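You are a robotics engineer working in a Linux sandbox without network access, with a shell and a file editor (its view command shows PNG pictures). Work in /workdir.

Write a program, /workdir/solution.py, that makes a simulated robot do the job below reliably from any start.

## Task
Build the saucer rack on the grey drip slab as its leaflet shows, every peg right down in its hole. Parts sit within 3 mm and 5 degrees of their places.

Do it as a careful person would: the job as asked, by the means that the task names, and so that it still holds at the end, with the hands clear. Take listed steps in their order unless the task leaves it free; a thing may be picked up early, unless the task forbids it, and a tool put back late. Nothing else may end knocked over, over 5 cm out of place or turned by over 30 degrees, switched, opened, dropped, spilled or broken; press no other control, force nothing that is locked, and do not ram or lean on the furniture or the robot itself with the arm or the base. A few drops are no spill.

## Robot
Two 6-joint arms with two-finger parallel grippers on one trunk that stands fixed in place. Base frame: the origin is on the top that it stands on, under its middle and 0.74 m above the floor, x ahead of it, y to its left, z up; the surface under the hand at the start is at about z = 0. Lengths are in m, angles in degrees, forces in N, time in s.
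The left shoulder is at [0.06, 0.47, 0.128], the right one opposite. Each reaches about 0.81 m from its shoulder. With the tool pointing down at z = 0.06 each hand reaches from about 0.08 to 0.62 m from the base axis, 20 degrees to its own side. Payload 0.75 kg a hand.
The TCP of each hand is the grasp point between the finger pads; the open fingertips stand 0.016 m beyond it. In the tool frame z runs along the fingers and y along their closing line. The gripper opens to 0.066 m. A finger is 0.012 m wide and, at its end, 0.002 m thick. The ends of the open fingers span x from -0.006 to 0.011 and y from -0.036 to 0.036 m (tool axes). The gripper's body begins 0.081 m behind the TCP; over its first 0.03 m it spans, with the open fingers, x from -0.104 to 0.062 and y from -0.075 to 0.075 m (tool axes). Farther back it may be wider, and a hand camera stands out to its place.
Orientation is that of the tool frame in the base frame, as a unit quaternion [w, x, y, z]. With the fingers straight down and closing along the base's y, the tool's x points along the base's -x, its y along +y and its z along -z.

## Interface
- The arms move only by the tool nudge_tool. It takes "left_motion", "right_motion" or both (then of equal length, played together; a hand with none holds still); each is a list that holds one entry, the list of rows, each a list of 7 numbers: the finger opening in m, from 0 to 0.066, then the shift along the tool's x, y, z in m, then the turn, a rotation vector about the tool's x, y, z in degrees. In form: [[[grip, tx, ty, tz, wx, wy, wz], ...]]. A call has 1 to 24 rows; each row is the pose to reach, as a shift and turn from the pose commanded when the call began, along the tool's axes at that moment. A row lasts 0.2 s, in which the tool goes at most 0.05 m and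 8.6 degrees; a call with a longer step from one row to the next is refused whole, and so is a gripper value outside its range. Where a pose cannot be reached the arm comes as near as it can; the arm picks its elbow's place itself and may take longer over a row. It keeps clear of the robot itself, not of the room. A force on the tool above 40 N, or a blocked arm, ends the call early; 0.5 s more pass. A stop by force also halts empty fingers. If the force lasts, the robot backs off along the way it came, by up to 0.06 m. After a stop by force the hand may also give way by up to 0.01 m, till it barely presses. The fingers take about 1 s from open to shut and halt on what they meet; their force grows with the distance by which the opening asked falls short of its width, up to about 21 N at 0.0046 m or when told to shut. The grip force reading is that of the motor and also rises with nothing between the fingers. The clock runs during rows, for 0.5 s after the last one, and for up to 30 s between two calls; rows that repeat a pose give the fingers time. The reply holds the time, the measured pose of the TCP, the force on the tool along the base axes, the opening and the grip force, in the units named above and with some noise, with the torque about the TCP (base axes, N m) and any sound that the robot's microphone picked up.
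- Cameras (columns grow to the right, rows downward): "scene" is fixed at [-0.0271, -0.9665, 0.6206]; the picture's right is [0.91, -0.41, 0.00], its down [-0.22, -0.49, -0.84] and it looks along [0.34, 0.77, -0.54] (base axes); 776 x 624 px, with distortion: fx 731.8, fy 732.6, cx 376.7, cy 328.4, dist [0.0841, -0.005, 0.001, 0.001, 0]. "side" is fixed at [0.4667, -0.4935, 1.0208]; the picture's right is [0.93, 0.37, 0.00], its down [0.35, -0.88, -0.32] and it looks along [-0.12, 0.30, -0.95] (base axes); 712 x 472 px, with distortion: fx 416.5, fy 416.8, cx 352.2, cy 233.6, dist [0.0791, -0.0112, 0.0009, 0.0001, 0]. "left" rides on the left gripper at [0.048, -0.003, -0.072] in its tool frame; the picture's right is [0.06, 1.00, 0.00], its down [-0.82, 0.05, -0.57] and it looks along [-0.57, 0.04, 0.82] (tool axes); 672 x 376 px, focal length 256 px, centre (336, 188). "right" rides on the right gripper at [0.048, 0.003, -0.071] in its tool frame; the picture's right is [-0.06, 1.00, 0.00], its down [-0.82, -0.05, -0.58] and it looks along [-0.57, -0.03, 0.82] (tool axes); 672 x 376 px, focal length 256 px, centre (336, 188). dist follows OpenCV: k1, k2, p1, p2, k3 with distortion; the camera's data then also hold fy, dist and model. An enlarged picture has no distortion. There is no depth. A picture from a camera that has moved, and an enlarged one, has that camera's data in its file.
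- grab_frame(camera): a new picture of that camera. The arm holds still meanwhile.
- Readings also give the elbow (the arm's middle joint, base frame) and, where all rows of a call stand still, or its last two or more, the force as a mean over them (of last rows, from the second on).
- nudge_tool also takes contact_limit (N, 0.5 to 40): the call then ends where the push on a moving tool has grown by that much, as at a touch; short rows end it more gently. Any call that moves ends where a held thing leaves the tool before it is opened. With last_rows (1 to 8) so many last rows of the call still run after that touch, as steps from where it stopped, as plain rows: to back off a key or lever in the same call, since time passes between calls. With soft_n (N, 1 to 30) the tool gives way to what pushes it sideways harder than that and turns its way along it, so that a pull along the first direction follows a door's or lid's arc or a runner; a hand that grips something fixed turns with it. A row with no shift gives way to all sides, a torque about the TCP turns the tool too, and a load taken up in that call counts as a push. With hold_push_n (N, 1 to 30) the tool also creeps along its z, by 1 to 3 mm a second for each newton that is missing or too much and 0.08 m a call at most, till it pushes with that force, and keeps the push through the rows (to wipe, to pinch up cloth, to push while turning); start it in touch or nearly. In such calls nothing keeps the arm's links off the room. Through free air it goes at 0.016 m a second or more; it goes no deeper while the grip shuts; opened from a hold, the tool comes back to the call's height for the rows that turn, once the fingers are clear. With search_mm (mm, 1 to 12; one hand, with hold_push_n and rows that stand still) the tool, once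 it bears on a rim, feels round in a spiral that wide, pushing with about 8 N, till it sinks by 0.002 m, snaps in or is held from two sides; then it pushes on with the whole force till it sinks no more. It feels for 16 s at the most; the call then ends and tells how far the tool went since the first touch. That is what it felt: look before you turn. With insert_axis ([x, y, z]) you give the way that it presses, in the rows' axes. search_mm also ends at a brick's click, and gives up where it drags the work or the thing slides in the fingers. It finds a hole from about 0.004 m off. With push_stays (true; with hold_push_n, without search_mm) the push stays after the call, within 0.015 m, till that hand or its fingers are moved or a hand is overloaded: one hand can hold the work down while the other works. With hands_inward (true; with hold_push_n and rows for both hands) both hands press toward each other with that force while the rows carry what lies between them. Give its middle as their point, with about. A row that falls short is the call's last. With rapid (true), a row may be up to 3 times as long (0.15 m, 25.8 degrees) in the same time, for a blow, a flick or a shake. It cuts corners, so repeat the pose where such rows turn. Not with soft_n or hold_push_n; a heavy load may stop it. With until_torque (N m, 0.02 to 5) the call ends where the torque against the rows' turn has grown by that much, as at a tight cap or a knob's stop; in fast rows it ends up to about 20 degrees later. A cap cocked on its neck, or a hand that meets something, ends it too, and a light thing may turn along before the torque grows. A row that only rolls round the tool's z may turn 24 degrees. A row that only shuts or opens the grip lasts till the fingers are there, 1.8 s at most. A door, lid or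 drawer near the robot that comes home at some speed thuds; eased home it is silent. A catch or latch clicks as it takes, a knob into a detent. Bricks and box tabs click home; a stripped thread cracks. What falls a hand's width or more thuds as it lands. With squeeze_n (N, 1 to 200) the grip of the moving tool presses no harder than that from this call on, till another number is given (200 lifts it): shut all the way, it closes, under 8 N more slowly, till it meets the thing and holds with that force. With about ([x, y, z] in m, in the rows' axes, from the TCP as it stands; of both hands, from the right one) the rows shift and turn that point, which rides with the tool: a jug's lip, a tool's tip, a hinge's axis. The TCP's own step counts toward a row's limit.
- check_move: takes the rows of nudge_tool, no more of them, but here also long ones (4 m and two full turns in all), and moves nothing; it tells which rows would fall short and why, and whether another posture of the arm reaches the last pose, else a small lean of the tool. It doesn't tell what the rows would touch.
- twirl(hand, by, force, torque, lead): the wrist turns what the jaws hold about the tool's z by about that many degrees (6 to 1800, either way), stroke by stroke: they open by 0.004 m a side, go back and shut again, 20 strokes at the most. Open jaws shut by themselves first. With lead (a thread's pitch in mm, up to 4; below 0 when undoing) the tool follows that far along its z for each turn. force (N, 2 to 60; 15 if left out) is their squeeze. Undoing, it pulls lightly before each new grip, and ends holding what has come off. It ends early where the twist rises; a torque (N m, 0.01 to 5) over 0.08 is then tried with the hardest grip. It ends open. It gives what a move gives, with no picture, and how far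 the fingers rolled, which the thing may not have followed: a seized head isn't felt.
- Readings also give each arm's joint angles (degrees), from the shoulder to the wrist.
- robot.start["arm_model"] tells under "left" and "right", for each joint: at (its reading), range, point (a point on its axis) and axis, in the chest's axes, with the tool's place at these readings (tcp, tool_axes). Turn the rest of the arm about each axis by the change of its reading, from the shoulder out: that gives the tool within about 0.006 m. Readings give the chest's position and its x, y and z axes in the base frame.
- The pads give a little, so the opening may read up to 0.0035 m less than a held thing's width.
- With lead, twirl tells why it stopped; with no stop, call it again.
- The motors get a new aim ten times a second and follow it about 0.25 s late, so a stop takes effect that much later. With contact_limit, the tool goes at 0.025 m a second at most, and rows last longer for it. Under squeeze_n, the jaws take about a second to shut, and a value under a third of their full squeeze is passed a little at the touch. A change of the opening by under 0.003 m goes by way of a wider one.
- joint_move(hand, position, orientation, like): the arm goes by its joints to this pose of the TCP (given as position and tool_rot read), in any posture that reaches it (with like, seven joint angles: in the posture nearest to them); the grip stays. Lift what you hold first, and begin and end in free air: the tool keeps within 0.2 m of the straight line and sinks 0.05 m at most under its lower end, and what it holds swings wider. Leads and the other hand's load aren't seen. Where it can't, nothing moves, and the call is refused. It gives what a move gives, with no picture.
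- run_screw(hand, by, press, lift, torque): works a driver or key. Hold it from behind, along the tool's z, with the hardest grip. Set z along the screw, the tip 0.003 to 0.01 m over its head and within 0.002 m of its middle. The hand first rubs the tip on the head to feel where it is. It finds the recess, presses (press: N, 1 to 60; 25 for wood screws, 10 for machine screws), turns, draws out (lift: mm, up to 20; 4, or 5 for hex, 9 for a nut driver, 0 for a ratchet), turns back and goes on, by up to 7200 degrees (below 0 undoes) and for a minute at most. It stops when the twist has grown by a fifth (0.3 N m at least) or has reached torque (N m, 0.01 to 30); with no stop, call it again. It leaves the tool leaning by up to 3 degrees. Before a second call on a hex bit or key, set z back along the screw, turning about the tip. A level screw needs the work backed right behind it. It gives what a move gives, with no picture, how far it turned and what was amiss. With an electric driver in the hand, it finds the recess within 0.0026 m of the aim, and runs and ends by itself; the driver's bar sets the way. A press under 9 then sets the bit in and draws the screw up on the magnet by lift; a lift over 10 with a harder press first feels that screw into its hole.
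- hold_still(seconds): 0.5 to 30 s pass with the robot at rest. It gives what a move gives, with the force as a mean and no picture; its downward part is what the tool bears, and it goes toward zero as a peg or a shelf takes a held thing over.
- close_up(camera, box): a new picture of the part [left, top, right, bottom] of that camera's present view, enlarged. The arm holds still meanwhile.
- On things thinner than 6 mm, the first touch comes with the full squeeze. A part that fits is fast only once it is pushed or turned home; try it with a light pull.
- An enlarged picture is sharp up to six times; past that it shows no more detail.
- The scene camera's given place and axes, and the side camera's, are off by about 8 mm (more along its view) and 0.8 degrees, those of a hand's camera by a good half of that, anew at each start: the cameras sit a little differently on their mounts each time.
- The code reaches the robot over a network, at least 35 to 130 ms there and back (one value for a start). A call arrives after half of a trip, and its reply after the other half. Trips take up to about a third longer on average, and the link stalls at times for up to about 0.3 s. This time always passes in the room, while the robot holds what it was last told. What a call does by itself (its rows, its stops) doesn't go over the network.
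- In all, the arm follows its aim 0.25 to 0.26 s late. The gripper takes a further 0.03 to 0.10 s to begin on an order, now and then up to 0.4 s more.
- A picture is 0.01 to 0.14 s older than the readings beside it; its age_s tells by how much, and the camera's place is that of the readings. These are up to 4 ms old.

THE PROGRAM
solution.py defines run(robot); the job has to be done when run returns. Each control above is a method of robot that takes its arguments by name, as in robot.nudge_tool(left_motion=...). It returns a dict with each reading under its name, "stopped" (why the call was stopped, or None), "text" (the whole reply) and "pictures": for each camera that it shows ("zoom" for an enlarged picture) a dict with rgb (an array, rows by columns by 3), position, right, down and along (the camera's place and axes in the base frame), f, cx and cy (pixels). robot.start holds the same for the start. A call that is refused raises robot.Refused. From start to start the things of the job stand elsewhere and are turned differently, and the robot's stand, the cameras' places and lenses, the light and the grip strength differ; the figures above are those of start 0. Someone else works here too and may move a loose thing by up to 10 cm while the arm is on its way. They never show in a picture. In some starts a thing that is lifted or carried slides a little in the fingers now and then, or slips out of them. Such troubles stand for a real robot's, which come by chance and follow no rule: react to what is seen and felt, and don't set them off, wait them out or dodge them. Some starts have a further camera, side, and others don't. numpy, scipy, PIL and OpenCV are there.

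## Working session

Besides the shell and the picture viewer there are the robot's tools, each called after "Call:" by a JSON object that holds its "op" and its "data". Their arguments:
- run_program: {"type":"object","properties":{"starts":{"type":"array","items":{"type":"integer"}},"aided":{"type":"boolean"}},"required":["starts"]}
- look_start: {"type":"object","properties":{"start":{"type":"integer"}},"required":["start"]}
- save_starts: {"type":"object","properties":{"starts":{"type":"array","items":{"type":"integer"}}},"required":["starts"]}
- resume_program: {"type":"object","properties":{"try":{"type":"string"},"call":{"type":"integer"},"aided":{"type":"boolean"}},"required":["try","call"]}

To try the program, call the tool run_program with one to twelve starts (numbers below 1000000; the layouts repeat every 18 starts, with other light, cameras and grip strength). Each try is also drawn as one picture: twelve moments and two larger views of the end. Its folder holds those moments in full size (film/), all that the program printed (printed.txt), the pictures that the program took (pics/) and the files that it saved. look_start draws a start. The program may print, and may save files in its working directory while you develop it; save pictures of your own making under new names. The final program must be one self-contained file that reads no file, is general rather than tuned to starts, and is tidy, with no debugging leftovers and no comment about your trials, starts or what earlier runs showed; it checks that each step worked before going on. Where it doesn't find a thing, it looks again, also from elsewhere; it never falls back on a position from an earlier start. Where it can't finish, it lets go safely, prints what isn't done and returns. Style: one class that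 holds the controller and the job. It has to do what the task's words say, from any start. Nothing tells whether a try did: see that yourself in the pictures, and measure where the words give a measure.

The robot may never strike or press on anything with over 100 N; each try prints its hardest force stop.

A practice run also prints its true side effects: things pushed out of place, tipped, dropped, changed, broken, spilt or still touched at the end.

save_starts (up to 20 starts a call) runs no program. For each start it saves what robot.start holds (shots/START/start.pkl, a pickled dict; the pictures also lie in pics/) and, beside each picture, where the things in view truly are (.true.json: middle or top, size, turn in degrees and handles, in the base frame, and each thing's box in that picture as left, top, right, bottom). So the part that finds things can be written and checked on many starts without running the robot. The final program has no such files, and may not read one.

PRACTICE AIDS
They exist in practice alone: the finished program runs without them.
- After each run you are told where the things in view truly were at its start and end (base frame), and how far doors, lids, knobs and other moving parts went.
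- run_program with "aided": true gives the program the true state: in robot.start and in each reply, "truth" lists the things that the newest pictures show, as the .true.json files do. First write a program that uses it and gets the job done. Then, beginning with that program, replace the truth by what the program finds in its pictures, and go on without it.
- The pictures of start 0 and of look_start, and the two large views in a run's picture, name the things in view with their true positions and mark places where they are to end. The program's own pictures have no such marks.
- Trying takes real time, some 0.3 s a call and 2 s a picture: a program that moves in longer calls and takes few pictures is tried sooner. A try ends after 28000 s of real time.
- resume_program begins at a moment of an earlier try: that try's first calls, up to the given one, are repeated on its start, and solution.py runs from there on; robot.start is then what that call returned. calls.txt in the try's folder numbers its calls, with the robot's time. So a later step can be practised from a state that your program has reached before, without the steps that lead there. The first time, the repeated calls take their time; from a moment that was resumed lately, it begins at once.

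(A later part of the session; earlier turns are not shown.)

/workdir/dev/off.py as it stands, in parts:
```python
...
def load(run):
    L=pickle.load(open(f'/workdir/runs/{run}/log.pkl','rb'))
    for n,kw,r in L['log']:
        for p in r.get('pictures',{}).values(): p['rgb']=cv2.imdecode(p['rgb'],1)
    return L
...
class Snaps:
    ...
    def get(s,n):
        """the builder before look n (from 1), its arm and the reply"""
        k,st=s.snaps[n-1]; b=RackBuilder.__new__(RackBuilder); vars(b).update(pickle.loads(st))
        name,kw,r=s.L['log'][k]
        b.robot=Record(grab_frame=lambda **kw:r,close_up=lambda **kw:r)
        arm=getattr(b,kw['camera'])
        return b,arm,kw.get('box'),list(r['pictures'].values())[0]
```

```bash
cd /workdir && sed -n 570,700p runs/011_start63/trace.txt | cut -c1-200; cat dev/mont.py dev/tr1.py dev/full.py
```

```text
 577.8 c389      go z146 err [-0.2 -2.0 -1.3] [-0.4 -0.0 -0.2] F [0.5 -0.1 -2.1] gap 21.6
 577.8 c390      look165  
 577.8 c390    plan right tall peg#16 slab#5 0.91
 577.8 c390  PICK right tall peg#16 [360.4 49.2 5.8] pitch 18 [0.0 0.0 78.0] yaw -120 real 980
 582.0 c391      travel right [359.7 48.3 158.9] err [-0.4 -0.8 -1.9] gap 21.6
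 582.0 c392      look166  
 584.0 c393      go z144 err [0.9 0.5 -4.3] [-0.5 0.4 -0.1] F [4.2 7.0 1.1] gap 21.6
 584.0 c394      look167  
 586.5 c395      go z95 err [0.1 -1.2 0.8] [0.0 -0.3 0.0] F [1.3 1.0 2.1] gap 21.6
 588.3 c396      grip 0.0 gap 8.6 24.3
 590.6 c397      go z131 err [0.1 -0.1 0.8] [0.4 -0.2 -0.2] F [0.5 2.0 -2.7] gap 8.6
 590.6 c398      look168  HELD 0.97/142 d[0.4 0.8 0.2 0.5 -0.0 0.1] sd[0.2 0.2 0.3 0.1 0.3 0.7]
 590.6 c398       slip gain 0.0 [-0.0 0.0 0.0 0.0 0.0 0.0] 
 590.6 c399      look169 zoom HELD 0.98/256 d[0.0 0.0 -0.1 0.0 0.1 0.0] sd[0.2 0.1 0.3 0.1 0.2 0.7]
 590.6 c399  PLACE right tall peg slab#5 [234.3 -242.0 12.1]
 595.9 c400      travel right [245.8 -242.0 154.8] err [0.6 -0.6 1.5] gap 8.6
 595.9 c401      look170  HELD 0.96/101 d[0.0 -0.4 -0.1 -0.3 -0.0 -0.1] sd[0.2 0.1 0.3 0.1 0.2 0.7]
 595.9 c401       slip gain 0.0 [-0.0 0.0 -0.0 0.0 0.0 0.0] 
 595.9 c402      look171 zoom HELD 0.96/194 d[-0.1 -0.0 0.1 -0.0 -0.1 -0.0] sd[0.2 0.1 0.2 0.1 0.2 0.7]
 599.0 c403      go z136 err [-0.2 -1.0 -3.3] [-0.3 -0.2 -0.3] F [0.9 -0.3 2.2] gap 8.6
 599.0 c404      look172  HELD 0.95/100 d[0.2 -0.0 -0.1 -0.0 -0.1 -0.0] sd[0.5 0.1 0.3 0.1 0.4 0.7]
 599.0 c404       slip gain 0.2 [-0.0 0.0 2.0 0.0 5.0 -0.0] 
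 599.0 c405      look173 zoom HELD 0.97/178 d[0.2 -0.0 0.1 -0.0 -0.2 -0.0] sd[0.4 0.1 0.2 0.1 0.3 0.7]
 601.7 c406      go z123 err [-1.1 1.5 -0.3] [-0.0 0.1 0.3] F [0.0 -0.1 1.8] gap 8.6
 603.3 c407      go z123 err [-1.1 -0.6 4.4] [0.6 -0.2 0.1] F [1.4 4.0 -0.5] gap 8.6
 605.1 c408      go z123 err [0.7 -0.3 0.5] [0.4 -0.1 -0.3] F [-1.1 -0.9 0.7] gap 8.6
 606.8 c409      go z123 err [-0.0 -2.3 -0.2] [-0.5 0.2 -0.3] F [-0.6 -2.1 -1.6] gap 8.6
 608.8 c410      PUSH z114 err [3.1 0.8 4.2] [0.3 -0.8 0.5] F [0.5 -0.1 13.0] gap 9.1
 608.8 c411      look174  HELD 0.09/101 d[-0.0 -0.0 -0.0 0.0 0.0 -0.0] sd[0.7 0.3 0.5 0.2 0.5 0.7]; tall peg#14 0.45/33 d[0.1 -0.2 -0.2]
 608.8 c411       slip gain 26.3 [2.0 -0.0 5.0 -0.0 13.0 0.0] JUMP
 608.8 c411      look174  HELD 0.80/80 d[5.2 -4.2 3.7 -2.9 -2.7 -0.5] sd[1.9 0.2 0.4 0.1 1.2 0.8]
 608.8 c412      look175 zoom HELD 0.82/139 d[5.4 0.1 0.6 0.0 -4.0 0.1] sd[1.1 0.1 0.3 0.1 0.7 0.8]
 612.8 c413      PUSH z100 err [1.4 -1.7 1.9] [0.2 -0.3 0.0] F [2.1 1.8 1.0] gap 8.6
 612.8 c414      look176  HELD 0.00/75 d[-0.0 0.0 0.0 0.0 -0.0 0.0] sd[1.2 0.3 0.5 0.2 0.8 0.8]
 612.8 c414       slip gain 27.4 [2.0 0.0 22.0 -0.0 2.0 0.0] JUMP
 612.8 c414      look176  HELD 0.49/55 d[-3.0 1.5 0.2 0.8 0.8 0.2] sd[2.7 0.4 1.5 0.3 1.6 0.9]; tall peg#14 0.49/39 d[0.0 -0.0 0.0]
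 612.8 c415      look177 zoom HELD 0.57/98 d[-4.7 1.3 4.6 1.1 0.9 0.2] sd[2.0 0.2 0.7 0.2 1.4 0.9]
 612.8 c415    insert True [0.0 0.0] feet [-0.8 1.8 -16.8]
 616.8 c416      PUSH z119 err [0.3 0.8 1.4] [0.5 0.0 0.3] F [1.1 0.1 -2.9] gap 8.6
 618.4 c417      grip 0.022 gap 21.6 0.0
 620.5 c418      go z165 err [0.2 0.1 1.5] [0.4 -0.1 0.1] F [-0.4 -0.5 -3.2] gap 21.6
 620.5 c419      look178  
 620.5 c419    plan right bar#11 slab#5 1.48
 620.5 c419    plan right bar#12 slab#5 0.27
 620.5 c419  PICK right bar#12 [195.2 -460.4 -0.0] pitch 0 [0.0 0.0 7.5] yaw 0 real 1052
 622.7 c420      grip 0.03 gap 29.5 0.0
 626.7 c421    !! travel the right arm was stopped: out of reach
 626.7 c421  PRINT Setback: the right arm was stopped: out of reach.
 626.7 c421  RECOVER real 1056
 628.3 c422  RECOVER real 1057
 632.4 c424    plan right bar#11 slab#5 1.48
 632.4 c424    plan right bar#12 slab#5 0.95
 632.4 c424  PICK right bar#12 [195.2 -460.4 -0.0] pitch 10 [0.0 0.0 7.5] yaw -180 real 1060
 640.7 c426      travel right [195.1 -460.5 63.7] err [-1.8 0.7 -0.7] gap 29.5
 640.7 c427      look179  
 642.1 c428    !! go_straight the right arm was stopped: out of reach
 642.1 c428  PRINT Setback: the right arm was stopped: out of reach.
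 642.1 c428  RECOVER real 1069
 643.7 c429  RECOVER real 1070
 647.8 c431    plan right bar#11 slab#5 1.48
 647.8 c431    plan right bar#12 slab#5 1.07
 647.8 c431  PICK right bar#12 [195.2 -460.4 -0.1] pitch -25 [0.0 0.0 7.5] yaw 0 real 1073
 656.0 c433      travel right [199.5 -455.6 62.2] err [-1.4 -0.3 -1.4] gap 29.5
 656.0 c434      look180  
 658.1 c435      go z47 err [-1.2 -0.5 0.1] [0.0 -0.0 0.1] F [-0.1 0.3 1.5] gap 29.5
 658.1 c436      look181  
 660.4 c437      go z17 err [-0.3 -0.1 0.7] [0.1 0.2 0.2] F [0.8 -0.7 0.8] gap 29.5
 662.0 c438      grip 0.0 gap 17.0 23.8
 664.2 c439      go z53 err [2.8 -0.5 0.3] [-0.1 -0.6 -0.1] F [1.0 -1.5 -6.4] gap 17.0
 664.2 c440      look182  HELD 1.00/103 d[2.1 0.1 -0.0 -0.4 -15.1 0.2] sd[0.2 0.2 0.2 0.7 0.3 0.1]
 664.2 c440       slip gain 0.0 [-0.0 0.0 0.0 0.0 0.0 0.0] 
 664.2 c440  PLACE right bar slab#5 [272.9 -81.7 112.1]
 669.7 c441      travel right [280.5 -27.2 175.8] err [0.1 -0.3 -6.3] gap 17.0
 669.7 c442      look183  HELD 0.05/103 d[-0.0 0.0 -0.0 0.0 0.0 -0.0] sd[0.3 0.2 0.4 0.7 0.5 0.2]; slab#5 0.39/33 d[-0.9 -1.2 -0.3]; rail#8 0.62/50 d[1.2 1.6 -0.2]
 669.7 c442       slip gain 52.9 [-4.0 -0.0 3.0 -0.0 -14.0 -0.0] JUMP
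 669.7 c442      look183  HELD 0.79/112 d[0.6 -0.2 4.8 -0.9 -5.8 1.0] sd[0.2 0.2 0.2 0.7 0.2 0.1]; slab#5 0.41/32 d[0.0 0.0 0.0]
 673.9 c443      go z154 err [2.1 0.2 -6.7] [-1.0 0.6 -0.3] F [7.3 6.7 -0.2] gap 17.0
 673.9 c444      look184  HELD 0.81/113 d[0.1 -0.0 0.2 -0.2 -0.0 -0.0] sd[0.2 0.2 0.2 0.6 0.2 0.1]
 673.9 c444       slip gain 0.0 [-0.0 -0.0 0.0 0.0 0.0 0.0] 
 676.5 c445      go z145 err [0.8 -0.1 -1.4] [0.1 0.3 -0.5] F [5.4 5.8 0.4] gap 17.0
 678.1 c446      go z145 err [-0.2 1.4 -0.4] [-0.1 -0.6 0.2] F [-2.6 -2.7 -1.6] gap 17.0
 679.7 c447      go z145 err [-0.0 -0.9 0.1] [0.0 0.2 -0.1] F [2.9 4.1 -0.8] gap 17.0
 681.3 c448      go z145 err [0.3 -0.9 -0.2] [-0.2 0.1 -0.2] F [-3.6 -4.0 -1.4] gap 17.0
 683.1 c449      PUSH z138 err [0.1 0.3 -0.6] [0.1 0.0 -0.3] F [1.3 2.0 2.0] gap 17.0
 684.8 c450      go z138 err [0.7 0.3 1.5] [0.1 -0.1 0.1] F [-5.2 -5.8 -0.4] gap 17.0
 686.4 c451      go z138 err [0.2 -0.1 0.2] [-0.0 0.0 0.0] F [5.5 6.2 0.0] gap 17.0
 689.4 c452      PUSH z132 err [-0.7 1.2 0.7] [0.2 -0.2 -0.1] F [-5.4 -5.1 -0.4] gap 17.0
 689.4 c453      look185  HELD 0.80/112 d[-0.1 0.0 -0.0 -0.0 -0.1 -0.2] sd[0.2 0.2 0.2 0.5 0.2 0.1]
 689.4 c453       slip gain 1.5 [-0.0 -0.0 -3.0 0.0 0.0 0.0] 
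 691.8 c454      PUSH z122 err [0.1 0.7 2.7] [0.4 -0.2 -0.2] F [0.5 1.5 4.7] gap 17.0
 691.8 c455      look186  HELD 0.80/113 d[-0.0 -0.0 -0.0 -0.0 -0.1 -0.2] sd[0.2 0.2 0.2 0.5 0.2 0.1]
 691.8 c455       slip gain 0.0 [-0.0 -0.0 0.0 0.0 0.0 0.0] 
 691.8 c455    insert True [0.0 0.0] feet [-0.1 0.9 -0.5 0.1 0.4 -0.1]
 693.9 c456      PUSH z125 err [0.4 0.7 0.9] [0.3 -0.3 -0.4] F [-3.7 -3.7 -0.5] gap 17.0
 695.5 c457      grip 0.03 gap 30.0 0.1
 697.8 c458      go z171 err [-0.6 0.4 -0.6] [1.8 -0.9 -0.2] F [5.6 5.0 0.2] gap 30.0
 697.8 c459      look187  slab#5 0.31/36 d[-0.0 -0.2 0.0]
 697.8 c459    plan right bar#11 slab#5 1.44
 697.8 c459  PICK right bar#11 [412.9 -483.3 -0.2] pitch -25 [15.0 0.0 7.5] yaw 180 real 1140
 703.0 c460      travel right [433.8 -488.6 62.0] err [-1.3 1.9 -5.2] gap 30.0
 703.0 c461      look188  
 704.9 c462      go z47 err [-0.8 2.1 -0.7] [0.4 -0.0 0.6] F [0.4 0.0 1.2] gap 30.0
 704.9 c463      look189  
 707.2 c464      go z17 err [0.5 0.9 0.5] [-0.1 -0.1 0.2] F [0.0 0.8 1.7] gap 30.0
 708.8 c465      grip 0.0 gap 17.0 24.1
 711.1 c466      go z52 err [-0.2 0.9 -0.8] [0.1 0.5 -0.5] F [0.1 -0.1 -2.9] gap 17.0
 711.1 c467      look190  HELD 0.78/76 d[-0.1 0.1 -0.3 -0.0 0.2 -0.2] sd[0.2 0.2 0.2 0.9 0.5 0.2]
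 711.1 c467       slip gain 0.0 [0.0 0.0 0.0 0.0 0.0 0.0] 
 711.1 c467    !! pick the bar cannot be made out in the fingers
 711.1 c467  PRINT Setback: the bar cannot be made out in the fingers.
 711.1 c467  RECOVER real 1155
 713.0 c468  RECOVER real 1156
 717.1 c470  PUT_ASIDE real 1160
 717.1 c470  PLACE right bar None [300.0 -430.0 0.0]
 720.4 c471      travel right [315.1 -445.2 53.1] err [1.0 1.5 1.7] gap 17.0
 720.4 c472      look191  HELD 0.78/76 d[0.0 -0.0 -0.0 -0.1 0.0 -0.0] sd[0.2 0.2 0.2 0.8 0.4 0.2]
 720.4 c472       slip gain 0.0 [0.0 0.0 0.0 0.0 0.0 0.0] 
 720.4 c472    !! insert the bar cannot be made out in the fingers
 720.4 c472  PRINT Setback: the bar cannot be made out in the fingers.
 720.4 c472  RECOVER real 1165
 722.4 c473  RECOVER real 1167
 726.4 c475  PUT_ASIDE real 1171
 726.4 c475  PLACE right bar None [330.0 -400.0 0.0]
 731.6 c476      travel right [314.8 -415.1 53.2] err [-0.1 0.7 -2.1] gap 17.0
 731.6 c477      look192  HELD 0.78/76 d[-0.1 0.0 0.1 -0.0 0.1 -0.0] sd[0.2 0.2 0.2 0.8 0.4 0.2]
 731.6 c477       slip gain 0.0 [0.0 0.0 0.0 0.0 0.0 0.0] 
 731.6 c477    !! insert the bar cannot be made out in the fingers
 731.6 c477  PRINT Setback: the bar cannot be made out in the fingers.
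 731.6 c477  RECOVER real 1177
 733.6 c478  RECOVER real 1179
 737.6 c480  PUT_ASIDE real 1182
import sys,cv2,numpy as np
run=sys.argv[1]; ids=[int(a) for a in sys.argv[2:]]
ims=[]
for i in ids:
    im=cv2.imread(f'/workdir/runs/{run}/look{i:03d}.jpg'); cv2.putText(im,str(i),(10,30),0,1,(255,0,255),2); ims.append(im)
if len(ims)%2: ims.append(ims[0]*0)
m=np.vstack([np.hstack(ims[k:k+2]) for k in range(0,len(ims),2)])
cv2.imwrite('/tmp/m.png',m)
"""true poses of a kind at each picture: run name-part first last"""
import sys,pickle
L=pickle.load(open(f'/workdir/runs/{sys.argv[1]}/log.pkl','rb'))
for k,(n,kw,r) in enumerate(L['log']):
    if int(sys.argv[3])<=k+1<=int(sys.argv[4]):
        if 'right_position' in r and n!='grab_frame': print(k+1,n,r['right_position'])
        if n in('grab_frame','close_up'):
            t=r.get('truth') or []
            t=t['things'] if isinstance(t,dict) else t
            print(k+1,n,[{a:b for a,b in x.items() if a not in('box','size','name','handles','boxes')} for x in t if sys.argv[2] in x['name']])
import sys, builtins


def install(b, R):
    """logs the steps of a try to trace.txt and draws overlays"""
    out = open("trace.txt", "w"); U = spread(1, 1); t0 = time.time(); G = globals()
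    def say(*a):
        print(f"{R.t:6.1f} c{len(R.log):<4}", *a, file=out, flush=True)
    b.say = say
    def tell(*a):
        say('PRINT', *a)
        if a[0][:3] in ('The', 'Not', 'Giv') and 'again' not in a[0]: sys.stdout.write(a[0][:200] + chr(10))
    G['print'] = lambda *a, **k: builtins.print(*a, **k) if k else tell(*a)
    def fmt(v): return "[" + " ".join(f"{x:.1f}" for x in np.ravel(v)) + "]"
    def name(p): return "None" if p is None else f"{getattr(p, 'kind', 'arm')}#{[q is p for q in b.frames].index(True)}"
    def wrap(name, before=None, after=None):
        f = getattr(b, name)
        def g(*a, **k):
            if before: before(*a, **k)
            try: r = f(*a, **k)
            except (RuntimeError, LookupError) as e:
                if not getattr(e, "told", 0): say("  !!", name, e); e.told = 1
                if type(e) not in (RuntimeError, LookupError): say(traceback.format_exc())
                raise
            if after: after(r, *a, **k)
            return r
        setattr(b, name, g)
    def moved(r, arm, goal, speed=0, free=True, **k):
        e = b.where(arm)[:3, 3] - goal[:3, 3]; rot = Rotation.from_matrix(b.where(arm)[:3, :3] @ goal[:3, :3].T).as_rotvec()
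        say("    go" if free else "    PUSH", f"z{goal[2,3]*1e3:.0f}", "err", fmt(e / MM), fmt(rot / DEG), "F", fmt(r[arm.name + "_wrist_force"]), f"gap {arm.gap*1e3:.1f}")
    wrap("go_straight", after=moved)
    wrap("travel", after=lambda r, arm, goal, *a, **k: say("    travel", arm.name, fmt(goal[:3, 3] / MM), "err", fmt((b.where(arm) - goal)[:3, 3] / MM), f"gap {arm.gap*1e3:.1f}"))
    wrap("set_grip", after=lambda r, arm, o: say("    grip", o, f"gap {arm.gap*1e3:.1f}", r[arm.name + "_finger_force"]))
    wrap("pick", before=lambda arm, part, twin, hold: say("PICK", arm.name, name(part), fmt(b.where(part)[:3, 3] / MM), "pitch", round(np.arcsin(hold[0, 2]) / DEG), fmt(apply(hold, PAD) / MM), "yaw", round(heading(twin) / DEG), f"real {time.time()-t0:.0f}"))
    wrap("place", before=lambda arm, seat: say("PLACE", arm.name, seat.kind, name(seat.parent), fmt(b.place_of(seat)[:3, 3] / MM)))
    wrap("insert", after=lambda r, arm, seat, twin, offset: say("  insert", r, fmt(offset[:2] / MM), "feet", fmt((apply(b.where(arm.held), feet_of(seat.kind)) - b.mates(seat, twin)) / MM)))
    wrap("plan", after=lambda r, arm, part, start, seat: say("  plan", arm.name, name(part), name(seat.parent), f"{r.cost:.2f}"))
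    wrap("forget", before=lambda p: say("  FORGET", name(p), fmt(b.where(p)[:3, 3] / MM)))
    wrap("new_part", after=lambda r, *a: say("  NEW", name(r), "in", name(r.parent), fmt(to_step(b.where(r)) / U)))
    wrap("try_pose", after=lambda r, views, kind, place: say("   try", kind, f"{r[0]:.2f}", fmt(to_step(r[1]) / U)))
    for n in ("search", "inspect", "recover", "ready_left", "put_aside", "relay", "let_go"):
        wrap(n, before=lambda *a, n=n: say(n.upper(), f"real {time.time()-t0:.0f}"))
    slip = G["find_slip"]
    def logged(view, mount, kind, local):
        r = slip(view, mount, kind, local)
        say(f"     slip gain {r[1]:.1f}", fmt(to_step(pose(-PAD) @ r[0] @ inverse(local) @ pose(PAD)) / U), "JUMP" * bool(r[1] > 5))
        return r
    G["find_slip"] = logged
    count = [0]; before = {}
    def taken(view, arm, box=None, scale=1.0):
        count[0] += 1; view.number, view.zoom, view.scale = count[0], box, scale
        view.png = list(R.log[-1][2]["pictures"].values())[0]["rgb"]; view.truth = R.log[-1][2].get("truth")
    wrap("take_view", after=taken)
    def pre(views):
        before.clear(); before.update({(id(v), id(p)): inverse(b.camera_of(v)) @ b.where(p) for p in b.parts for v in views})
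    def looked(r, views):
        for view in views: draw(view)
    def draw(view):
        arm, txt = view.arm, []
        rgb = cv2.imdecode(view.png, 1)
        im = cv2.resize(np.clip(255 * (0.85 * rgb[..., ::-1] / arm.white.mean()) ** 0.8, 0, 255).astype(np.uint8), None, fx=1.5, fy=1.5, interpolation=cv2.INTER_CUBIC)
        for p in b.parts:
            s = b.edge_samples(view, p)
            if len(s[0]) < 6: continue
            seen = inverse(b.camera_of(view)) @ b.where(p)
            ok = b.measure(view, p, s, np.zeros((6, 6)))[2]
            for q, good in zip(project(view, apply(seen, s[0])), ok):
                cv2.circle(im, tuple(int(round(v)) for v in (q + 0.5) * 1.5 / view.scale - 0.5), 1, (0, 255, 0) if good else (0, 0, 255), -1)
            d = to_step(inverse(before[id(view), id(p)]) @ seen) / U
            if p is arm.held: txt.insert(0, f"HELD {ok.mean():.2f}/{len(ok)} d{fmt(d)} sd{fmt(np.sqrt(np.diag(b.covariance)[p.slot]) / U)}")
            elif (ok.mean() < 0.5 and len(ok) > 14) or np.abs(d[:3]).max() > 1.5: txt.append(f"{name(p)} {ok.mean():.2f}/{len(ok)} d{fmt(d[:3])}")
        say(f"    look{view.number}", "zoom" if view.zoom else "", "; ".join(txt))
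        cv2.imwrite(f"look{view.number:03d}.jpg", im)
    wrap("absorb", before=pre, after=looked)


def run(robot):
    R = Recorder(robot); b = RackBuilder(R); install(b, R)
    try:
        b.run()
    except Exception:
        b.say(traceback.format_exc()); builtins.print(traceback.format_exc()[-300:])
    for k, p in enumerate(b.parts):
        b.say("end", k, p.kind, (to_step(inverse(b.where(b.slab)) @ b.where(p)) / spread(1, 1)).round(1))
    b.say("offsets", b.right.offsets / DEG, "band", b.right.band / DEG)
    R.dump()
```

```bash
cd /workdir && python3 dev/mont.py 011_start63 182 183 188 190 && cd dev && python3 tr1.py 011_start63 "handle bar" 436 472 | cut -c1-260
```

```text
436 grab_frame [{'centre': [0.417, -0.487, 0.006], 'yaw': 165.0, 'tilt': 0, 'foot_top_z': [0.0, 0.012]}, {'centre': [0.2, -0.462, 0.006], 'yaw': -132.0, 'tilt': 0, 'foot_top_z': [0.0, 0.012]}]
437 nudge_tool [0.2061, -0.4573, 0.0167]
438 nudge_tool [0.2061, -0.4576, 0.017]
439 nudge_tool [0.2087, -0.4584, 0.053]
440 grab_frame [{'centre': [0.417, -0.487, 0.006], 'yaw': 165.0, 'tilt': 0, 'foot_top_z': [0.0, 0.012]}, {'centre': [0.203, -0.462, 0.042], 'yaw': -132.0, 'tilt': 16, 'foot_top_z': [0.021, 0.063]}]
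441 nudge_tool [0.2831, -0.0258, 0.1638]
442 grab_frame [{'centre': [0.417, -0.487, 0.006], 'yaw': 165.0, 'tilt': 0, 'foot_top_z': [0.0, 0.012]}, {'centre': [0.282, -0.031, 0.159], 'yaw': -178.0, 'tilt': 20, 'foot_top_z': [0.135, 0.183]}]
443 nudge_tool [0.2872, -0.0806, 0.1402]
444 grab_frame [{'centre': [0.417, -0.487, 0.006], 'yaw': 165.0, 'tilt': 0, 'foot_top_z': [0.0, 0.012]}, {'centre': [0.283, -0.084, 0.139], 'yaw': 179.0, 'tilt': 2, 'foot_top_z': [0.132, 0.147]}]
445 nudge_tool [0.2849, -0.081, 0.137]
446 nudge_tool [0.2839, -0.0795, 0.138]
447 nudge_tool [0.2841, -0.0818, 0.1385]
448 nudge_tool [0.2844, -0.0818, 0.1382]
449 nudge_tool [0.2843, -0.0807, 0.1308]
450 nudge_tool [0.2849, -0.0807, 0.1329]
451 nudge_tool [0.2844, -0.0811, 0.1316]
452 nudge_tool [0.2842, -0.0799, 0.1264]
453 grab_frame [{'centre': [0.417, -0.487, 0.006], 'yaw': 165.0, 'tilt': 0, 'foot_top_z': [0.0, 0.012]}, {'centre': [0.28, -0.083, 0.126], 'yaw': 179.0, 'tilt': 1, 'foot_top_z': [0.119, 0.132]}]
454 nudge_tool [0.2849, -0.0804, 0.1185]
455 grab_frame [{'centre': [0.417, -0.487, 0.006], 'yaw': 165.0, 'tilt': 0, 'foot_top_z': [0.0, 0.012]}, {'centre': [0.28, -0.083, 0.118], 'yaw': 179.0, 'tilt': 0, 'foot_top_z': [0.112, 0.124]}]
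456 nudge_tool [0.2856, -0.0801, 0.1196]
457 nudge_tool [0.2856, -0.08, 0.1198]
458 nudge_tool [0.285, -0.0791, 0.1644]
459 grab_frame [{'centre': [0.417, -0.487, 0.006], 'yaw': 165.0, 'tilt': 0, 'foot_top_z': [0.0, 0.012]}, {'centre': [0.281, -0.083, 0.118], 'yaw': 180.0, 'tilt': 0, 'foot_top_z': [0.112, 0.124]}]
460 nudge_tool [0.4363, -0.4921, 0.0551]
461 grab_frame [{'centre': [0.417, -0.487, 0.006], 'yaw': 165.0, 'tilt': 0, 'foot_top_z': [0.0, 0.012]}, {'centre': [0.281, -0.083, 0.118], 'yaw': 180.0, 'tilt': 0, 'foot_top_z': [0.112, 0.124]}]
462 nudge_tool [0.4368, -0.4921, 0.0439]
463 grab_frame [{'centre': [0.417, -0.487, 0.006], 'yaw': 165.0, 'tilt': 0, 'foot_top_z': [0.0, 0.012]}, {'centre': [0.281, -0.083, 0.118], 'yaw': 180.0, 'tilt': 0, 'foot_top_z': [0.112, 0.124]}]
464 nudge_tool [0.4382, -0.4934, 0.0152]
465 nudge_tool [0.4381, -0.4924, 0.0152]
466 nudge_tool [0.4378, -0.4914, 0.0495]
467 grab_frame [{'centre': [0.418, -0.484, 0.04], 'yaw': 165.0, 'tilt': 1, 'foot_top_z': [0.034, 0.047]}, {'centre': [0.281, -0.083, 0.118], 'yaw': 180.0, 'tilt': 0, 'foot_top_z': [0.112, 0.124]}]
468 hold_still [0.4381, -0.4914, 0.05]
469 hold_still [0.4384, -0.4914, 0.0504]
470 nudge_tool [0.4369, -0.49, 0.0998]
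471 nudge_tool [0.3199, -0.449, 0.0527]
472 grab_frame [{'centre': [0.306, -0.431, 0.043], 'yaw': 135.0, 'tilt': 0, 'foot_top_z': [0.037, 0.05]}, {'centre': [0.281, -0.083, 0.118], 'yaw': 180.0, 'tilt': 0, 'foot_top_z': [0.112, 0.124]}]
```

View /tmp/m.png

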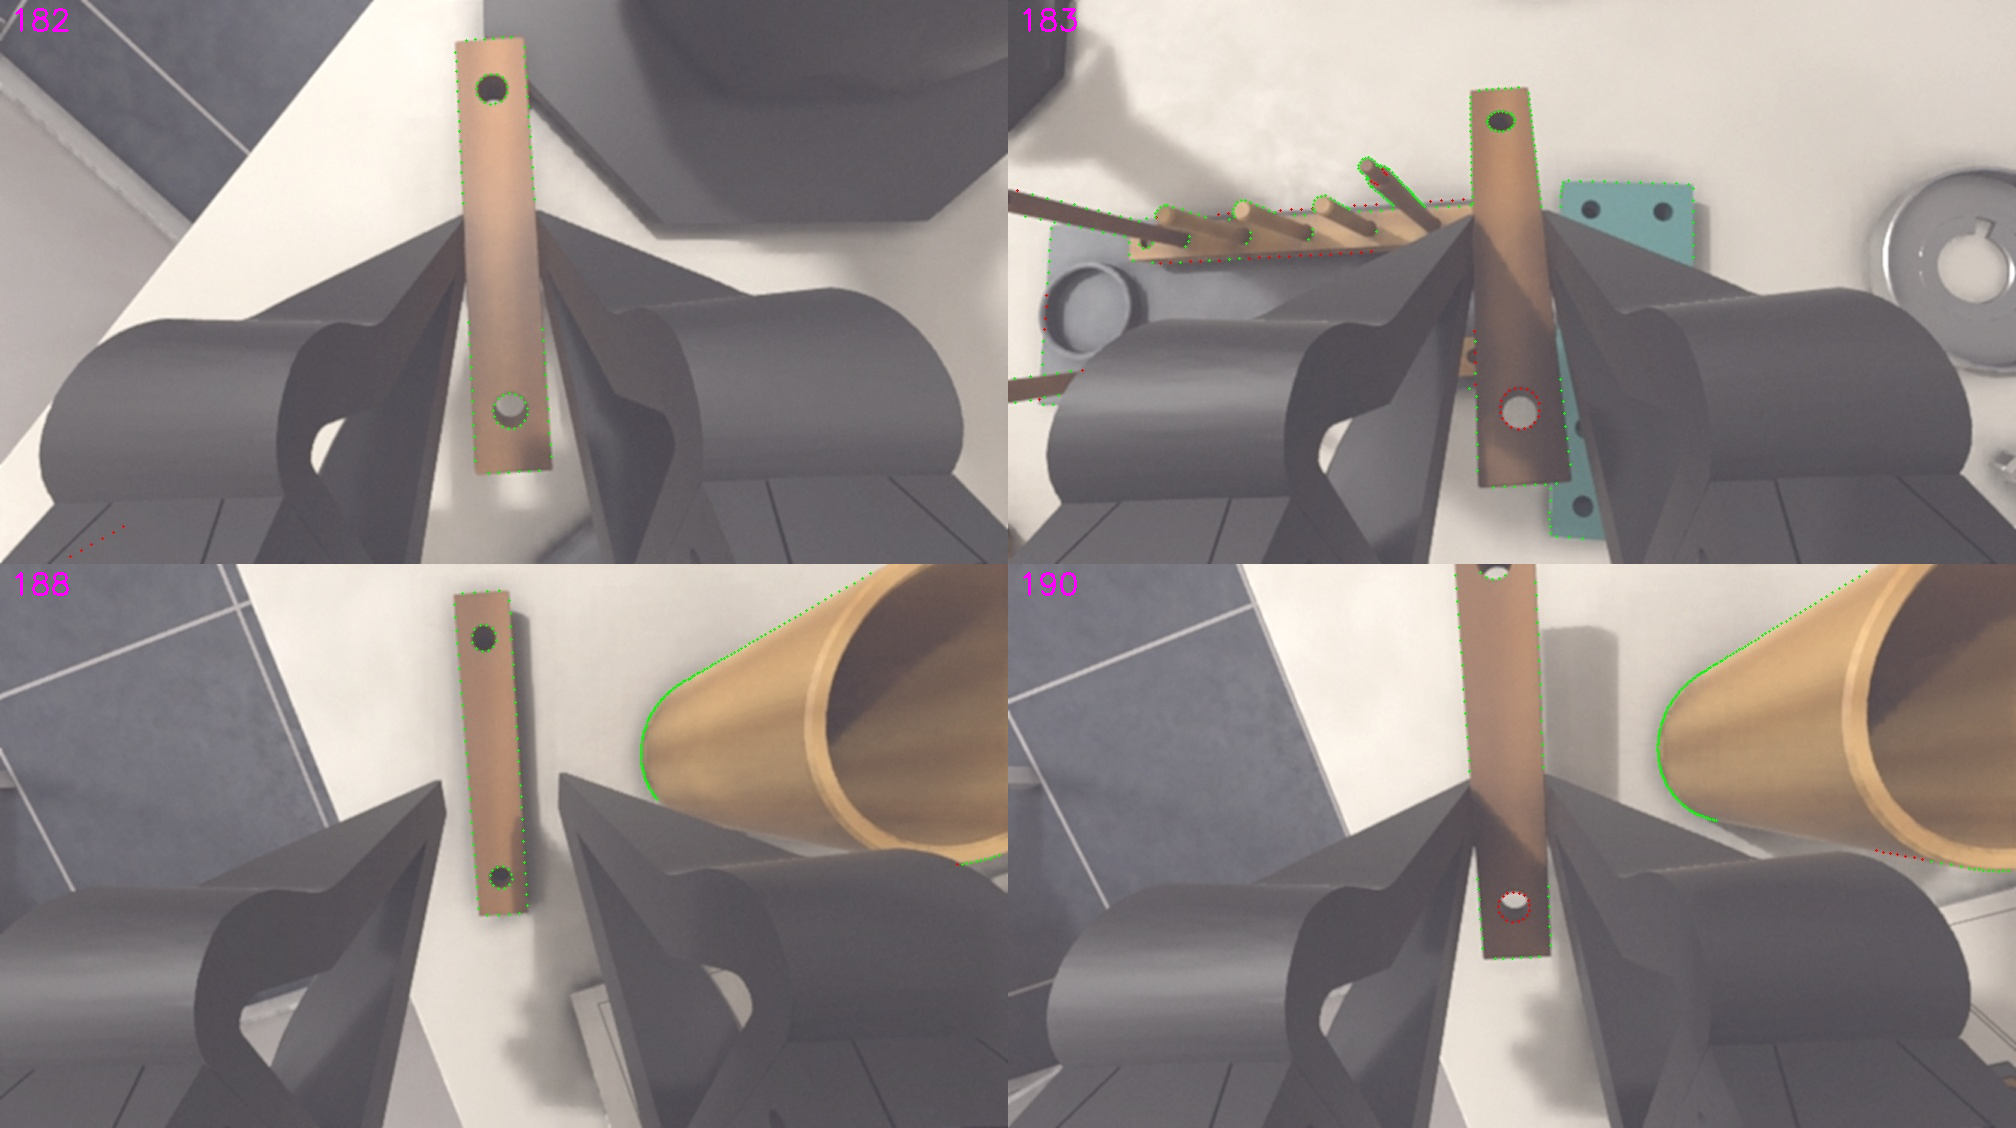

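```bash
cd /workdir/dev && cat off.py replay.py held2.py rec.py && cat > t1.py <<'E'
import pickle
L=pickle.load(open('/workdir/runs/011_start63/log.pkl','rb'))
for k,(n,kw,r) in enumerate(L['log']):
    if 'out of reach' in r.get('text','') : print(k+1,n,r['text'][:900],'\n')
E
python3 t1.py; grep -c "out of reach" ../runs/01*/trace.txt
```

```text
import sys; sys.path.insert(0,'/workdir')
import pickle, numpy as np, cv2, time, json, glob
from core import *
np.set_printoptions(precision=2,suppress=True,linewidth=220)
def load(run):
    L=pickle.load(open(f'/workdir/runs/{run}/log.pkl','rb'))
    for n,kw,r in L['log']:
        for p in r.get('pictures',{}).values(): p['rgb']=cv2.imdecode(p['rgb'],1)
    return L
class Feed:
    """hands out recorded pictures"""
    def __init__(s,L): s.start=L['start']; s.pics=[r for n,kw,r in L['log'] if n in('grab_frame','close_up')]; s.k=0
    def grab_frame(s,**kw): s.k+=1; return s.pics[s.k-1]
    close_up=grab_frame
def truth(n):
    d={}
    for f in glob.glob(f'/workdir/shots/{n%18}/pics/*.true.json'):
        for t in json.load(open(f))['things']: d[t['name'],tuple(t['centre'])]=t
    return list(d.values())
def overlay(b,view,rgb,scale=2):
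    im=cv2.resize(rgb[...,::-1],None,fx=scale,fy=scale,interpolation=cv2.INTER_CUBIC)
    im=np.clip(im*(200/np.percentile(im,90)),0,255).astype(np.uint8)
    for p in b.parts:
        s=b.edge_samples(view,p)
        if not len(s[0]): continue
        px=project(view,apply(inverse(b.camera_of(view))@b.where(p),s[0]))
        m=b.measure(view,p,s,np.zeros((6,6)))[2]
        for q,ok in zip(px,m): cv2.circle(im,tuple(int(round(v)) for v in (q+0.5)*scale-0.5),1,(0,255,0) if ok else (0,0,255),-1)
    return im
class Snaps:
    def __init__(s,run):
        s.L=load(run); s.snaps=pickle.load(open(f'/workdir/runs/{run}/snaps.pkl','rb'))
    def get(s,n):
        """the builder before look n (from 1), its arm and the reply"""
        k,st=s.snaps[n-1]; b=RackBuilder.__new__(RackBuilder); vars(b).update(pickle.loads(st))
        name,kw,r=s.L['log'][k]
        b.robot=Record(grab_frame=lambda **kw:r,close_up=lambda **kw:r)
        arm=getattr(b,kw['camera'])
        return b,arm,kw.get('box'),list(r['pictures'].values())[0]
"""replays a run with the code that made it; saves the state before each pick's first check and before each inspection"""
import sys, pickle, importlib, numpy as np, cv2
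sys.path.insert(0,'/workdir')
core=importlib.import_module(sys.argv[1]); run=sys.argv[2]
L=pickle.load(open(f'/workdir/runs/{run}/log.pkl','rb'))
class Done(Exception): pass
class Feed:
    Refused=KeyboardInterrupt
    def __init__(s): s.start=L['start']; s.k=0
    def __getattr__(s,name):
        def call(**kw):
            if s.k>=len(L['log']): raise Done
            n,kw0,r=L['log'][s.k]
            if n!=name: print('diverged at',s.k,n,name); raise Done
            s.k+=1; r=dict(r); r['pictures']={c:{**p,'rgb':cv2.imdecode(p['rgb'],1)} for c,p in r['pictures'].items()}
            return r
        return call
R=Feed(); b=core.RackBuilder(R); snaps=[]; fresh=[0]
def snap(tag): snaps.append((tag,R.k,pickle.dumps({k:v for k,v in vars(b).items() if k!='robot' and not callable(v)})))
def wrap(n,pre):
    f=getattr(b,n)
    def g(*a,**k): pre(*a); return f(*a,**k)
    setattr(b,n,g)
def picked(*a): fresh[0]=1; snap('pick')
def checked(arm):
    if fresh[0]: snap('held'); fresh[0]=0
wrap('pick',picked); wrap('check_load',checked); wrap('inspect',lambda:snap('inspect')); wrap('search',lambda:snap('search'))
try: b.run()
except Done: pass
pickle.dump(snaps,open(f'/workdir/runs/{run}/snaps.pkl','wb')); print(run,R.k,len(L['log']),len(snaps))
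"""re-runs the checks of held parts with the present code and compares with the truth"""
from off import *
import core
NAMES={'rail':'peg rail','bar':'handle bar','cup':'teaspoon holder'}
def restore(st):
    b=RackBuilder.__new__(RackBuilder); vars(b).update(pickle.loads(st)); return b
def episodes(run,kinds):
    L=pickle.load(open(f'/workdir/runs/{run}/log.pkl','rb'))['log']
    y0=-0.25 if int(run.split('start')[1])%18 in (2,5) else -0.2
    for tag,k,st in pickle.load(open(f'/workdir/runs/{run}/snaps.pkl','rb')):
        if tag!='held': continue
        b=restore(st); arm=b.right if b.right.held else b.left; part=arm.held
        if part.kind not in kinds: continue
        pos=[k]
        def pic(**kw):
            r=dict(L[pos[0]][2]); pos[0]+=1
            r['pictures']={c:{**p,'rgb':cv2.imdecode(p['rgb'],1)} for c,p in r['pictures'].items()}; return r
        b.robot=Record(grab_frame=pic,close_up=pic,Refused=KeyboardInterrupt); rows=[]
        while True:
            n,kw,r=L[pos[0]]
            if n=='grab_frame':
                at=pos[0]+1
                try: b.check_load(arm)
                except RuntimeError as e: print(e)
                G=flat(0.281,y0,0,-90*DEG)@inverse(b.where(b.slab)); est=G@b.where(part)
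                c=apply(est,np.mean(bounds(part.kind),0))
                T=r['truth']; T=T['things'] if isinstance(T,dict) else T
                T=[t for t in T if t['name']==NAMES.get(part.kind,part.kind)]
                if T:
                    t=min(T,key=lambda t:np.linalg.norm(t['centre']-c))
                    e=(G@b.where(arm))[:3,:3].T@(c-t['centre'])/MM
                    rows.append((at,*e,lean_of(est)/DEG,t['tilt']))
            else:
                if n=='nudge_tool':
                    if kw[arm.name+'_motion'][0][-1][0]>0: break
                    b.take_reading(arm,r)
                pos[0]+=1
        yield part.kind,np.array(rows)
if __name__=='__main__':
    kinds=sys.argv[1].split(','); res={}
    for run in sys.argv[2:]:
        for kind,rows in episodes(run,kinds):
            print(run,kind,' | '.join(f'c{r[0]:.0f} {r[1]:.1f} {r[2]:.1f} {r[3]:.1f} t{r[4]:.1f}/{r[5]:.0f}' for r in rows[1:]))
            res.setdefault(kind,[]).append(rows[2])
    for k,v in res.items(): print(k,np.mean(v,0)[1:],np.std(v,0)[1:])
import pickle, time, traceback
np.set_printoptions(precision=2, suppress=True, linewidth=200)


class Recorder:
    def __init__(s, robot):
        s.r, s.start, s.log, s.Refused = robot, robot.start, [], robot.Refused
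        s.t = 0.0

    def __getattr__(s, name):
        def call(**kw):
            reply = getattr(s.r, name)(**kw)
            r = dict(reply)
            r["pictures"] = {k: {**p, "rgb": cv2.imencode(".png", p["rgb"])[1]} for k, p in reply.get("pictures", {}).items()}
            s.log.append((name, kw, r))
            s.t = reply.get("time_s", s.t)
            return reply
        return call

    def dump(s, extra=None):
        pickle.dump(dict(start=s.start, log=s.log, extra=extra), open("log.pkl", "wb"))
421 nudge_tool time_s: 626.7
left_position: [0.2996, 0.399, 0.265]
left_tool_rot: [-0.007, 0.002, 1.0, 0.001]
left_wrist_force: [-0.2, -0.3, 0.0]
left_ft_torque: [0.02, 0.05, 0.0]
left_finger_gap: 0.066
left_finger_force: 0.0
left_joint angles: [16.4, -19.7, 0.0, 103.2, 0.1, 97.4, 16.2]
left_elbow: [0.017, 0.4831, 0.431]
right_position: [0.2003, -0.4616, 0.0697]
right_tool_rot: [0.004, -0.388, 0.921, -0.009]
right_wrist_force: [-0.1, -1.4, 2.3]
right_ft_torque: [0.01, 0.04, 0.04]
right_finger_gap: 0.0295
right_finger_force: 0.2
right_joint angles: [4.6, -36.2, 0.0, 153.2, -1.0, 62.4, -40.7]
right_elbow: [-0.069, -0.48, 0.4051]
right hand out of reach, approached as far as the arm can: row 17 (row 17: the arm would meet the robot's body; short by 0.006 m and 0.0 degrees)
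right joints allow a turn about the tool's z of: [210.0, 0.0]
chest position: [-0.0001, 0.0, 0.1281]
chest axes: [[1.0, 0.0, 0.0], [0. 

428 nudge_tool time_s: 642.1
left_position: [0.2996, 0.399, 0.265]
left_tool_rot: [-0.007, 0.002, 1.0, 0.001]
left_wrist_force: [-0.1, 0.9, -0.7]
left_ft_torque: [0.03, 0.03, 0.01]
left_finger_gap: 0.066
left_finger_force: 0.0
left_joint angles: [16.4, -19.7, 0.0, 103.2, 0.1, 97.4, 16.2]
left_elbow: [0.017, 0.4831, 0.431]
right_position: [0.1993, -0.4629, 0.0637]
right_tool_rot: [0.047, 0.919, 0.383, -0.075]
right_wrist_force: [-0.6, 0.6, 2.1]
right_ft_torque: [-0.03, 0.06, 0.0]
right_finger_gap: 0.0295
right_finger_force: 0.0
right_joint angles: [12.6, -28.4, 0.0, 150.6, -7.4, 65.5, 150.9]
right_elbow: [-0.0281, -0.49, 0.4201]
right hand out of reach, approached as far as the arm can: row 3 (row 3: the arm would meet the robot's body; short by 0.009 m and 1.0 degrees)
right joints allow a turn about the tool's z of: [20.0, 0.0]
chest position: [-0.0001, 0.0, 0.1281]
chest axes: [[1.0, 0.0, 0.0], [0.0, 

../runs/010_start38/trace.txt:0
../runs/010_start41/trace.txt:0
../runs/010_start46/trace.txt:0
../runs/010_start51/trace.txt:0
../runs/011_start54/trace.txt:0
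../runs/011_start55/trace.txt:0
../runs/011_start57/trace.txt:0
../runs/011_start58/trace.txt:0
../runs/011_start60/trace.txt:0
../runs/011_start62/trace.txt:0
../runs/011_start63/trace.txt:4
../runs/011_start66/trace.txt:0
```

```bash
cd /workdir && sed -n 770,850p runs/011_start63/trace.txt | cut -c1-180; cat dev/sum.sh; cat dev/ed.py
```

```text
 824.6 c530    insert True [0.0 0.0] feet [1.2 -0.3 -0.1 0.4 -0.3 -1.0]
 826.9 c531      PUSH z18 err [0.9 0.1 -0.3] [-0.2 -0.2 0.2] F [2.9 1.3 -0.2] gap 17.0
 828.5 c532      grip 0.03 gap 30.0 0.1
 830.5 c533      go z62 err [-0.1 0.9 -1.0] [0.2 -0.0 -0.0] F [0.5 0.6 -2.8] gap 30.0
 830.5 c534      look205  slab#5 0.33/24 d[0.2 -0.0 -0.6]
 830.5 c534    plan right bar#11 slab#5 1.44
 830.5 c534  PICK right bar#11 [360.7 -399.9 0.0] pitch -25 [15.0 0.0 7.5] yaw 0 real 1282
 833.1 c535      travel right [360.5 -378.5 62.0] err [0.6 0.1 1.0] gap 30.0
 833.1 c536      look206  
 835.2 c537      go z47 err [-0.4 -0.5 -0.4] [-0.1 -0.1 -0.4] F [1.1 0.1 2.1] gap 30.0
 835.2 c538      look207  slab#5 0.12/25 d[-0.0 -0.0 0.1]
 837.6 c539      go z17 err [0.1 -0.8 -0.2] [-0.3 0.2 -0.2] F [1.2 -0.8 1.1] gap 30.0
 839.2 c540      grip 0.0 gap 17.0 24.0
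 841.4 c541      go z52 err [-1.4 0.4 -0.9] [0.1 -0.0 -0.2] F [-0.3 0.5 -2.6] gap 17.0
 841.4 c542      look208  HELD 0.85/78 d[-0.2 -0.1 -0.1 -0.1 0.1 0.2] sd[0.2 0.2 0.2 0.8 0.4 0.2]; slab#5 0.43/30 d[-0.2 -0.0 0.2]
 841.4 c542       slip gain 0.0 [-0.0 -0.0 0.0 0.0 0.0 0.0] 
 841.4 c542  PLACE right bar slab#5 [274.7 -241.6 112.1]
 844.6 c543    !! travel the right arm was stopped: stopped in row 10 (right hand): the held thing left the tool; the commanded pose is now the measured one
 844.6 c543  PRINT Setback: the right arm was stopped: stopped in row 10 (right hand): the held thing left the tool; the commanded pose is now the measured one.
 844.6 c543  RECOVER real 1295
 846.2 c544  RECOVER real 1296
 847.8 c545    FORGET bar#11 [358.0 -388.5 154.4]
 849.4 c546      grip 0.012 gap 12.0 0.1
 851.4 c547  SEARCH real 1299
 853.6 c548      grip 0.066 gap 65.5 0.1
 858.7 c549      travel right [240.0 -210.0 310.0] err [1.9 0.1 -1.0] gap 65.5
 861.9 c551      travel right [220.0 -50.0 280.0] err [1.0 2.3 -3.3] gap 65.5
 865.3 c553      travel right [330.0 -40.0 270.0] err [1.1 0.2 -1.4] gap 65.5
 868.5 c555      travel right [280.0 -150.0 270.0] err [-0.0 -1.1 0.5] gap 65.5
 871.5 c557      travel right [220.0 -300.0 280.0] err [-2.4 -3.0 1.5] gap 65.5
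 876.2 c559      travel right [380.0 -140.0 270.0] err [4.0 0.6 -1.3] gap 65.5
 879.4 c561      travel right [380.0 -300.0 300.0] err [-1.9 0.1 -1.4] gap 65.5
 882.6 c563      travel right [420.0 -480.0 300.0] err [-1.5 -1.1 -2.7] gap 65.5
 887.4 c565      travel right [270.0 -330.0 300.0] err [-1.3 -1.4 0.8] gap 65.5
 892.2 c567      travel right [270.0 -470.0 300.0] err [0.6 0.7 -1.2] gap 65.5
 896.0 c569      travel right [170.0 -220.0 300.0] err [2.6 -1.5 -1.5] gap 65.5
 896.0 c570      look209  
 896.0 c570      look210  
 896.0 c570      look211  
 896.0 c570      look212  slab#5 0.43/30 d[-0.1 -0.0 -0.2]
 896.0 c570      look213  
 896.0 c570      look214  
 896.0 c570      look215  
 896.0 c570      look216  
 896.0 c570      look217  
 896.0 c570      look218  
 896.0 c570      look219  
 896.0 c570    NEW bar#24 in None [350.0 -400.0 0.0 0.0 0.0 90.0]
 896.0 c570      look209  
 896.0 c570      look210  
 896.0 c570      look211  
 896.0 c570      look212  slab#5 0.43/30 d[0.0 -0.0 -0.1]
 896.0 c570      look213  
 896.0 c570      look214  
 896.0 c570      look215  
 896.0 c570      look216  
 896.0 c570      look217  
 896.0 c570      look218  
 896.0 c570      look219  
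 896.0 c570    plan right bar#24 slab#5 1.16
 896.0 c570  PICK right bar#24 [350.3 -400.1 -0.0] pitch -18 [15.0 0.0 7.5] yaw 0 real 1340
 904.2 c571      grip 0.03 gap 29.5 0.1
 910.6 c573      travel right [350.5 -379.8 62.6] err [-3.8 1.0 -2.1] gap 29.5
 910.6 c574      look220  
 912.8 c575      go z48 err [-0.5 0.8 1.2] [0.1 -0.1 0.3] F [0.2 0.5 1.2] gap 29.5
 912.8 c576      look221  
 915.1 c577      go z18 err [0.9 1.9 0.4] [0.2 0.2 0.2] F [1.4 0.6 1.8] gap 29.5
 916.7 c578      go z18 err [-0.4 0.4 -0.5] [-0.0 0.2 -0.0] F [3.2 1.5 0.2] gap 29.5
 918.5 c579      grip 0.0 gap 17.0 24.2
 920.8 c580      go z52 err [0.4 0.9 -0.1] [0.1 0.2 0.1] F [-0.8 -0.6 -3.0] gap 17.0
 920.8 c581      look222  HELD 0.73/70 d[-0.4 0.0 0.1 -0.1 -0.1 -0.0] sd[0.4 0.2 0.6 0.9 0.6 0.2]
 920.8 c581       slip gain 0.0 [0.0 0.0 0.0 0.0 0.0 0.0] 
 920.8 c581    !! pick the bar cannot be made out in the fingers
 920.8 c581  PRINT Setback: the bar cannot be made out in the fingers.
 920.8 c581  RECOVER real 1361
 922.8 c582  RECOVER real 1362
 926.8 c584  PUT_ASIDE real 1366
 926.8 c584  PLACE right bar None [360.0 -430.0 0.0]
 935.0 c586      travel right [359.9 -451.6 51.7] err [-0.3 0.8 -1.4] gap 17.0
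 935.0 c587      look223  HELD 0.89/70 d[0.3 0.0 0.0 0.0 0.5 -0.1] sd[0.3 0.2 0.5 0.8 0.4 0.2]
 935.0 c587       slip gain 0.5 [-2.0 0.0 0.0 0.0 3.0 -0.0] 
for d in "$@"; do echo "== $d $(grep -o 'real [0-9]*' $d/trace.txt | tail -1)"; grep -nE "PRINT (Set|Giv|Not)|FORGET|JUMP|SEARCH|RELAY|READY|PUT_ASIDE|insert False|Traceback" $d/trace.txt | grep -v "^[12]:" | sed 's/  */ /g' | cut -c1-130 | head -${N:-14}; done
def sub(f,a,b):
    s=open('/workdir/'+f).read(); assert s.count(a)>=1,(f,a); open('/workdir/'+f,'w').write(s.replace(a,b))
def cut(f,a,b):
    s=open('/workdir/'+f).read(); i=s.index(a); return s[i:s.index(b,i)] if b else s[i:]
def swap(f,a,b,new): sub(f,cut(f,a,b),new)
A,B,C,D,E,F=['src/'+n for n in ('a_base.py','b_class.py','c_see.py','d_find.py','e_plan.py','f_job.py')]; H='dev/full.py'
```

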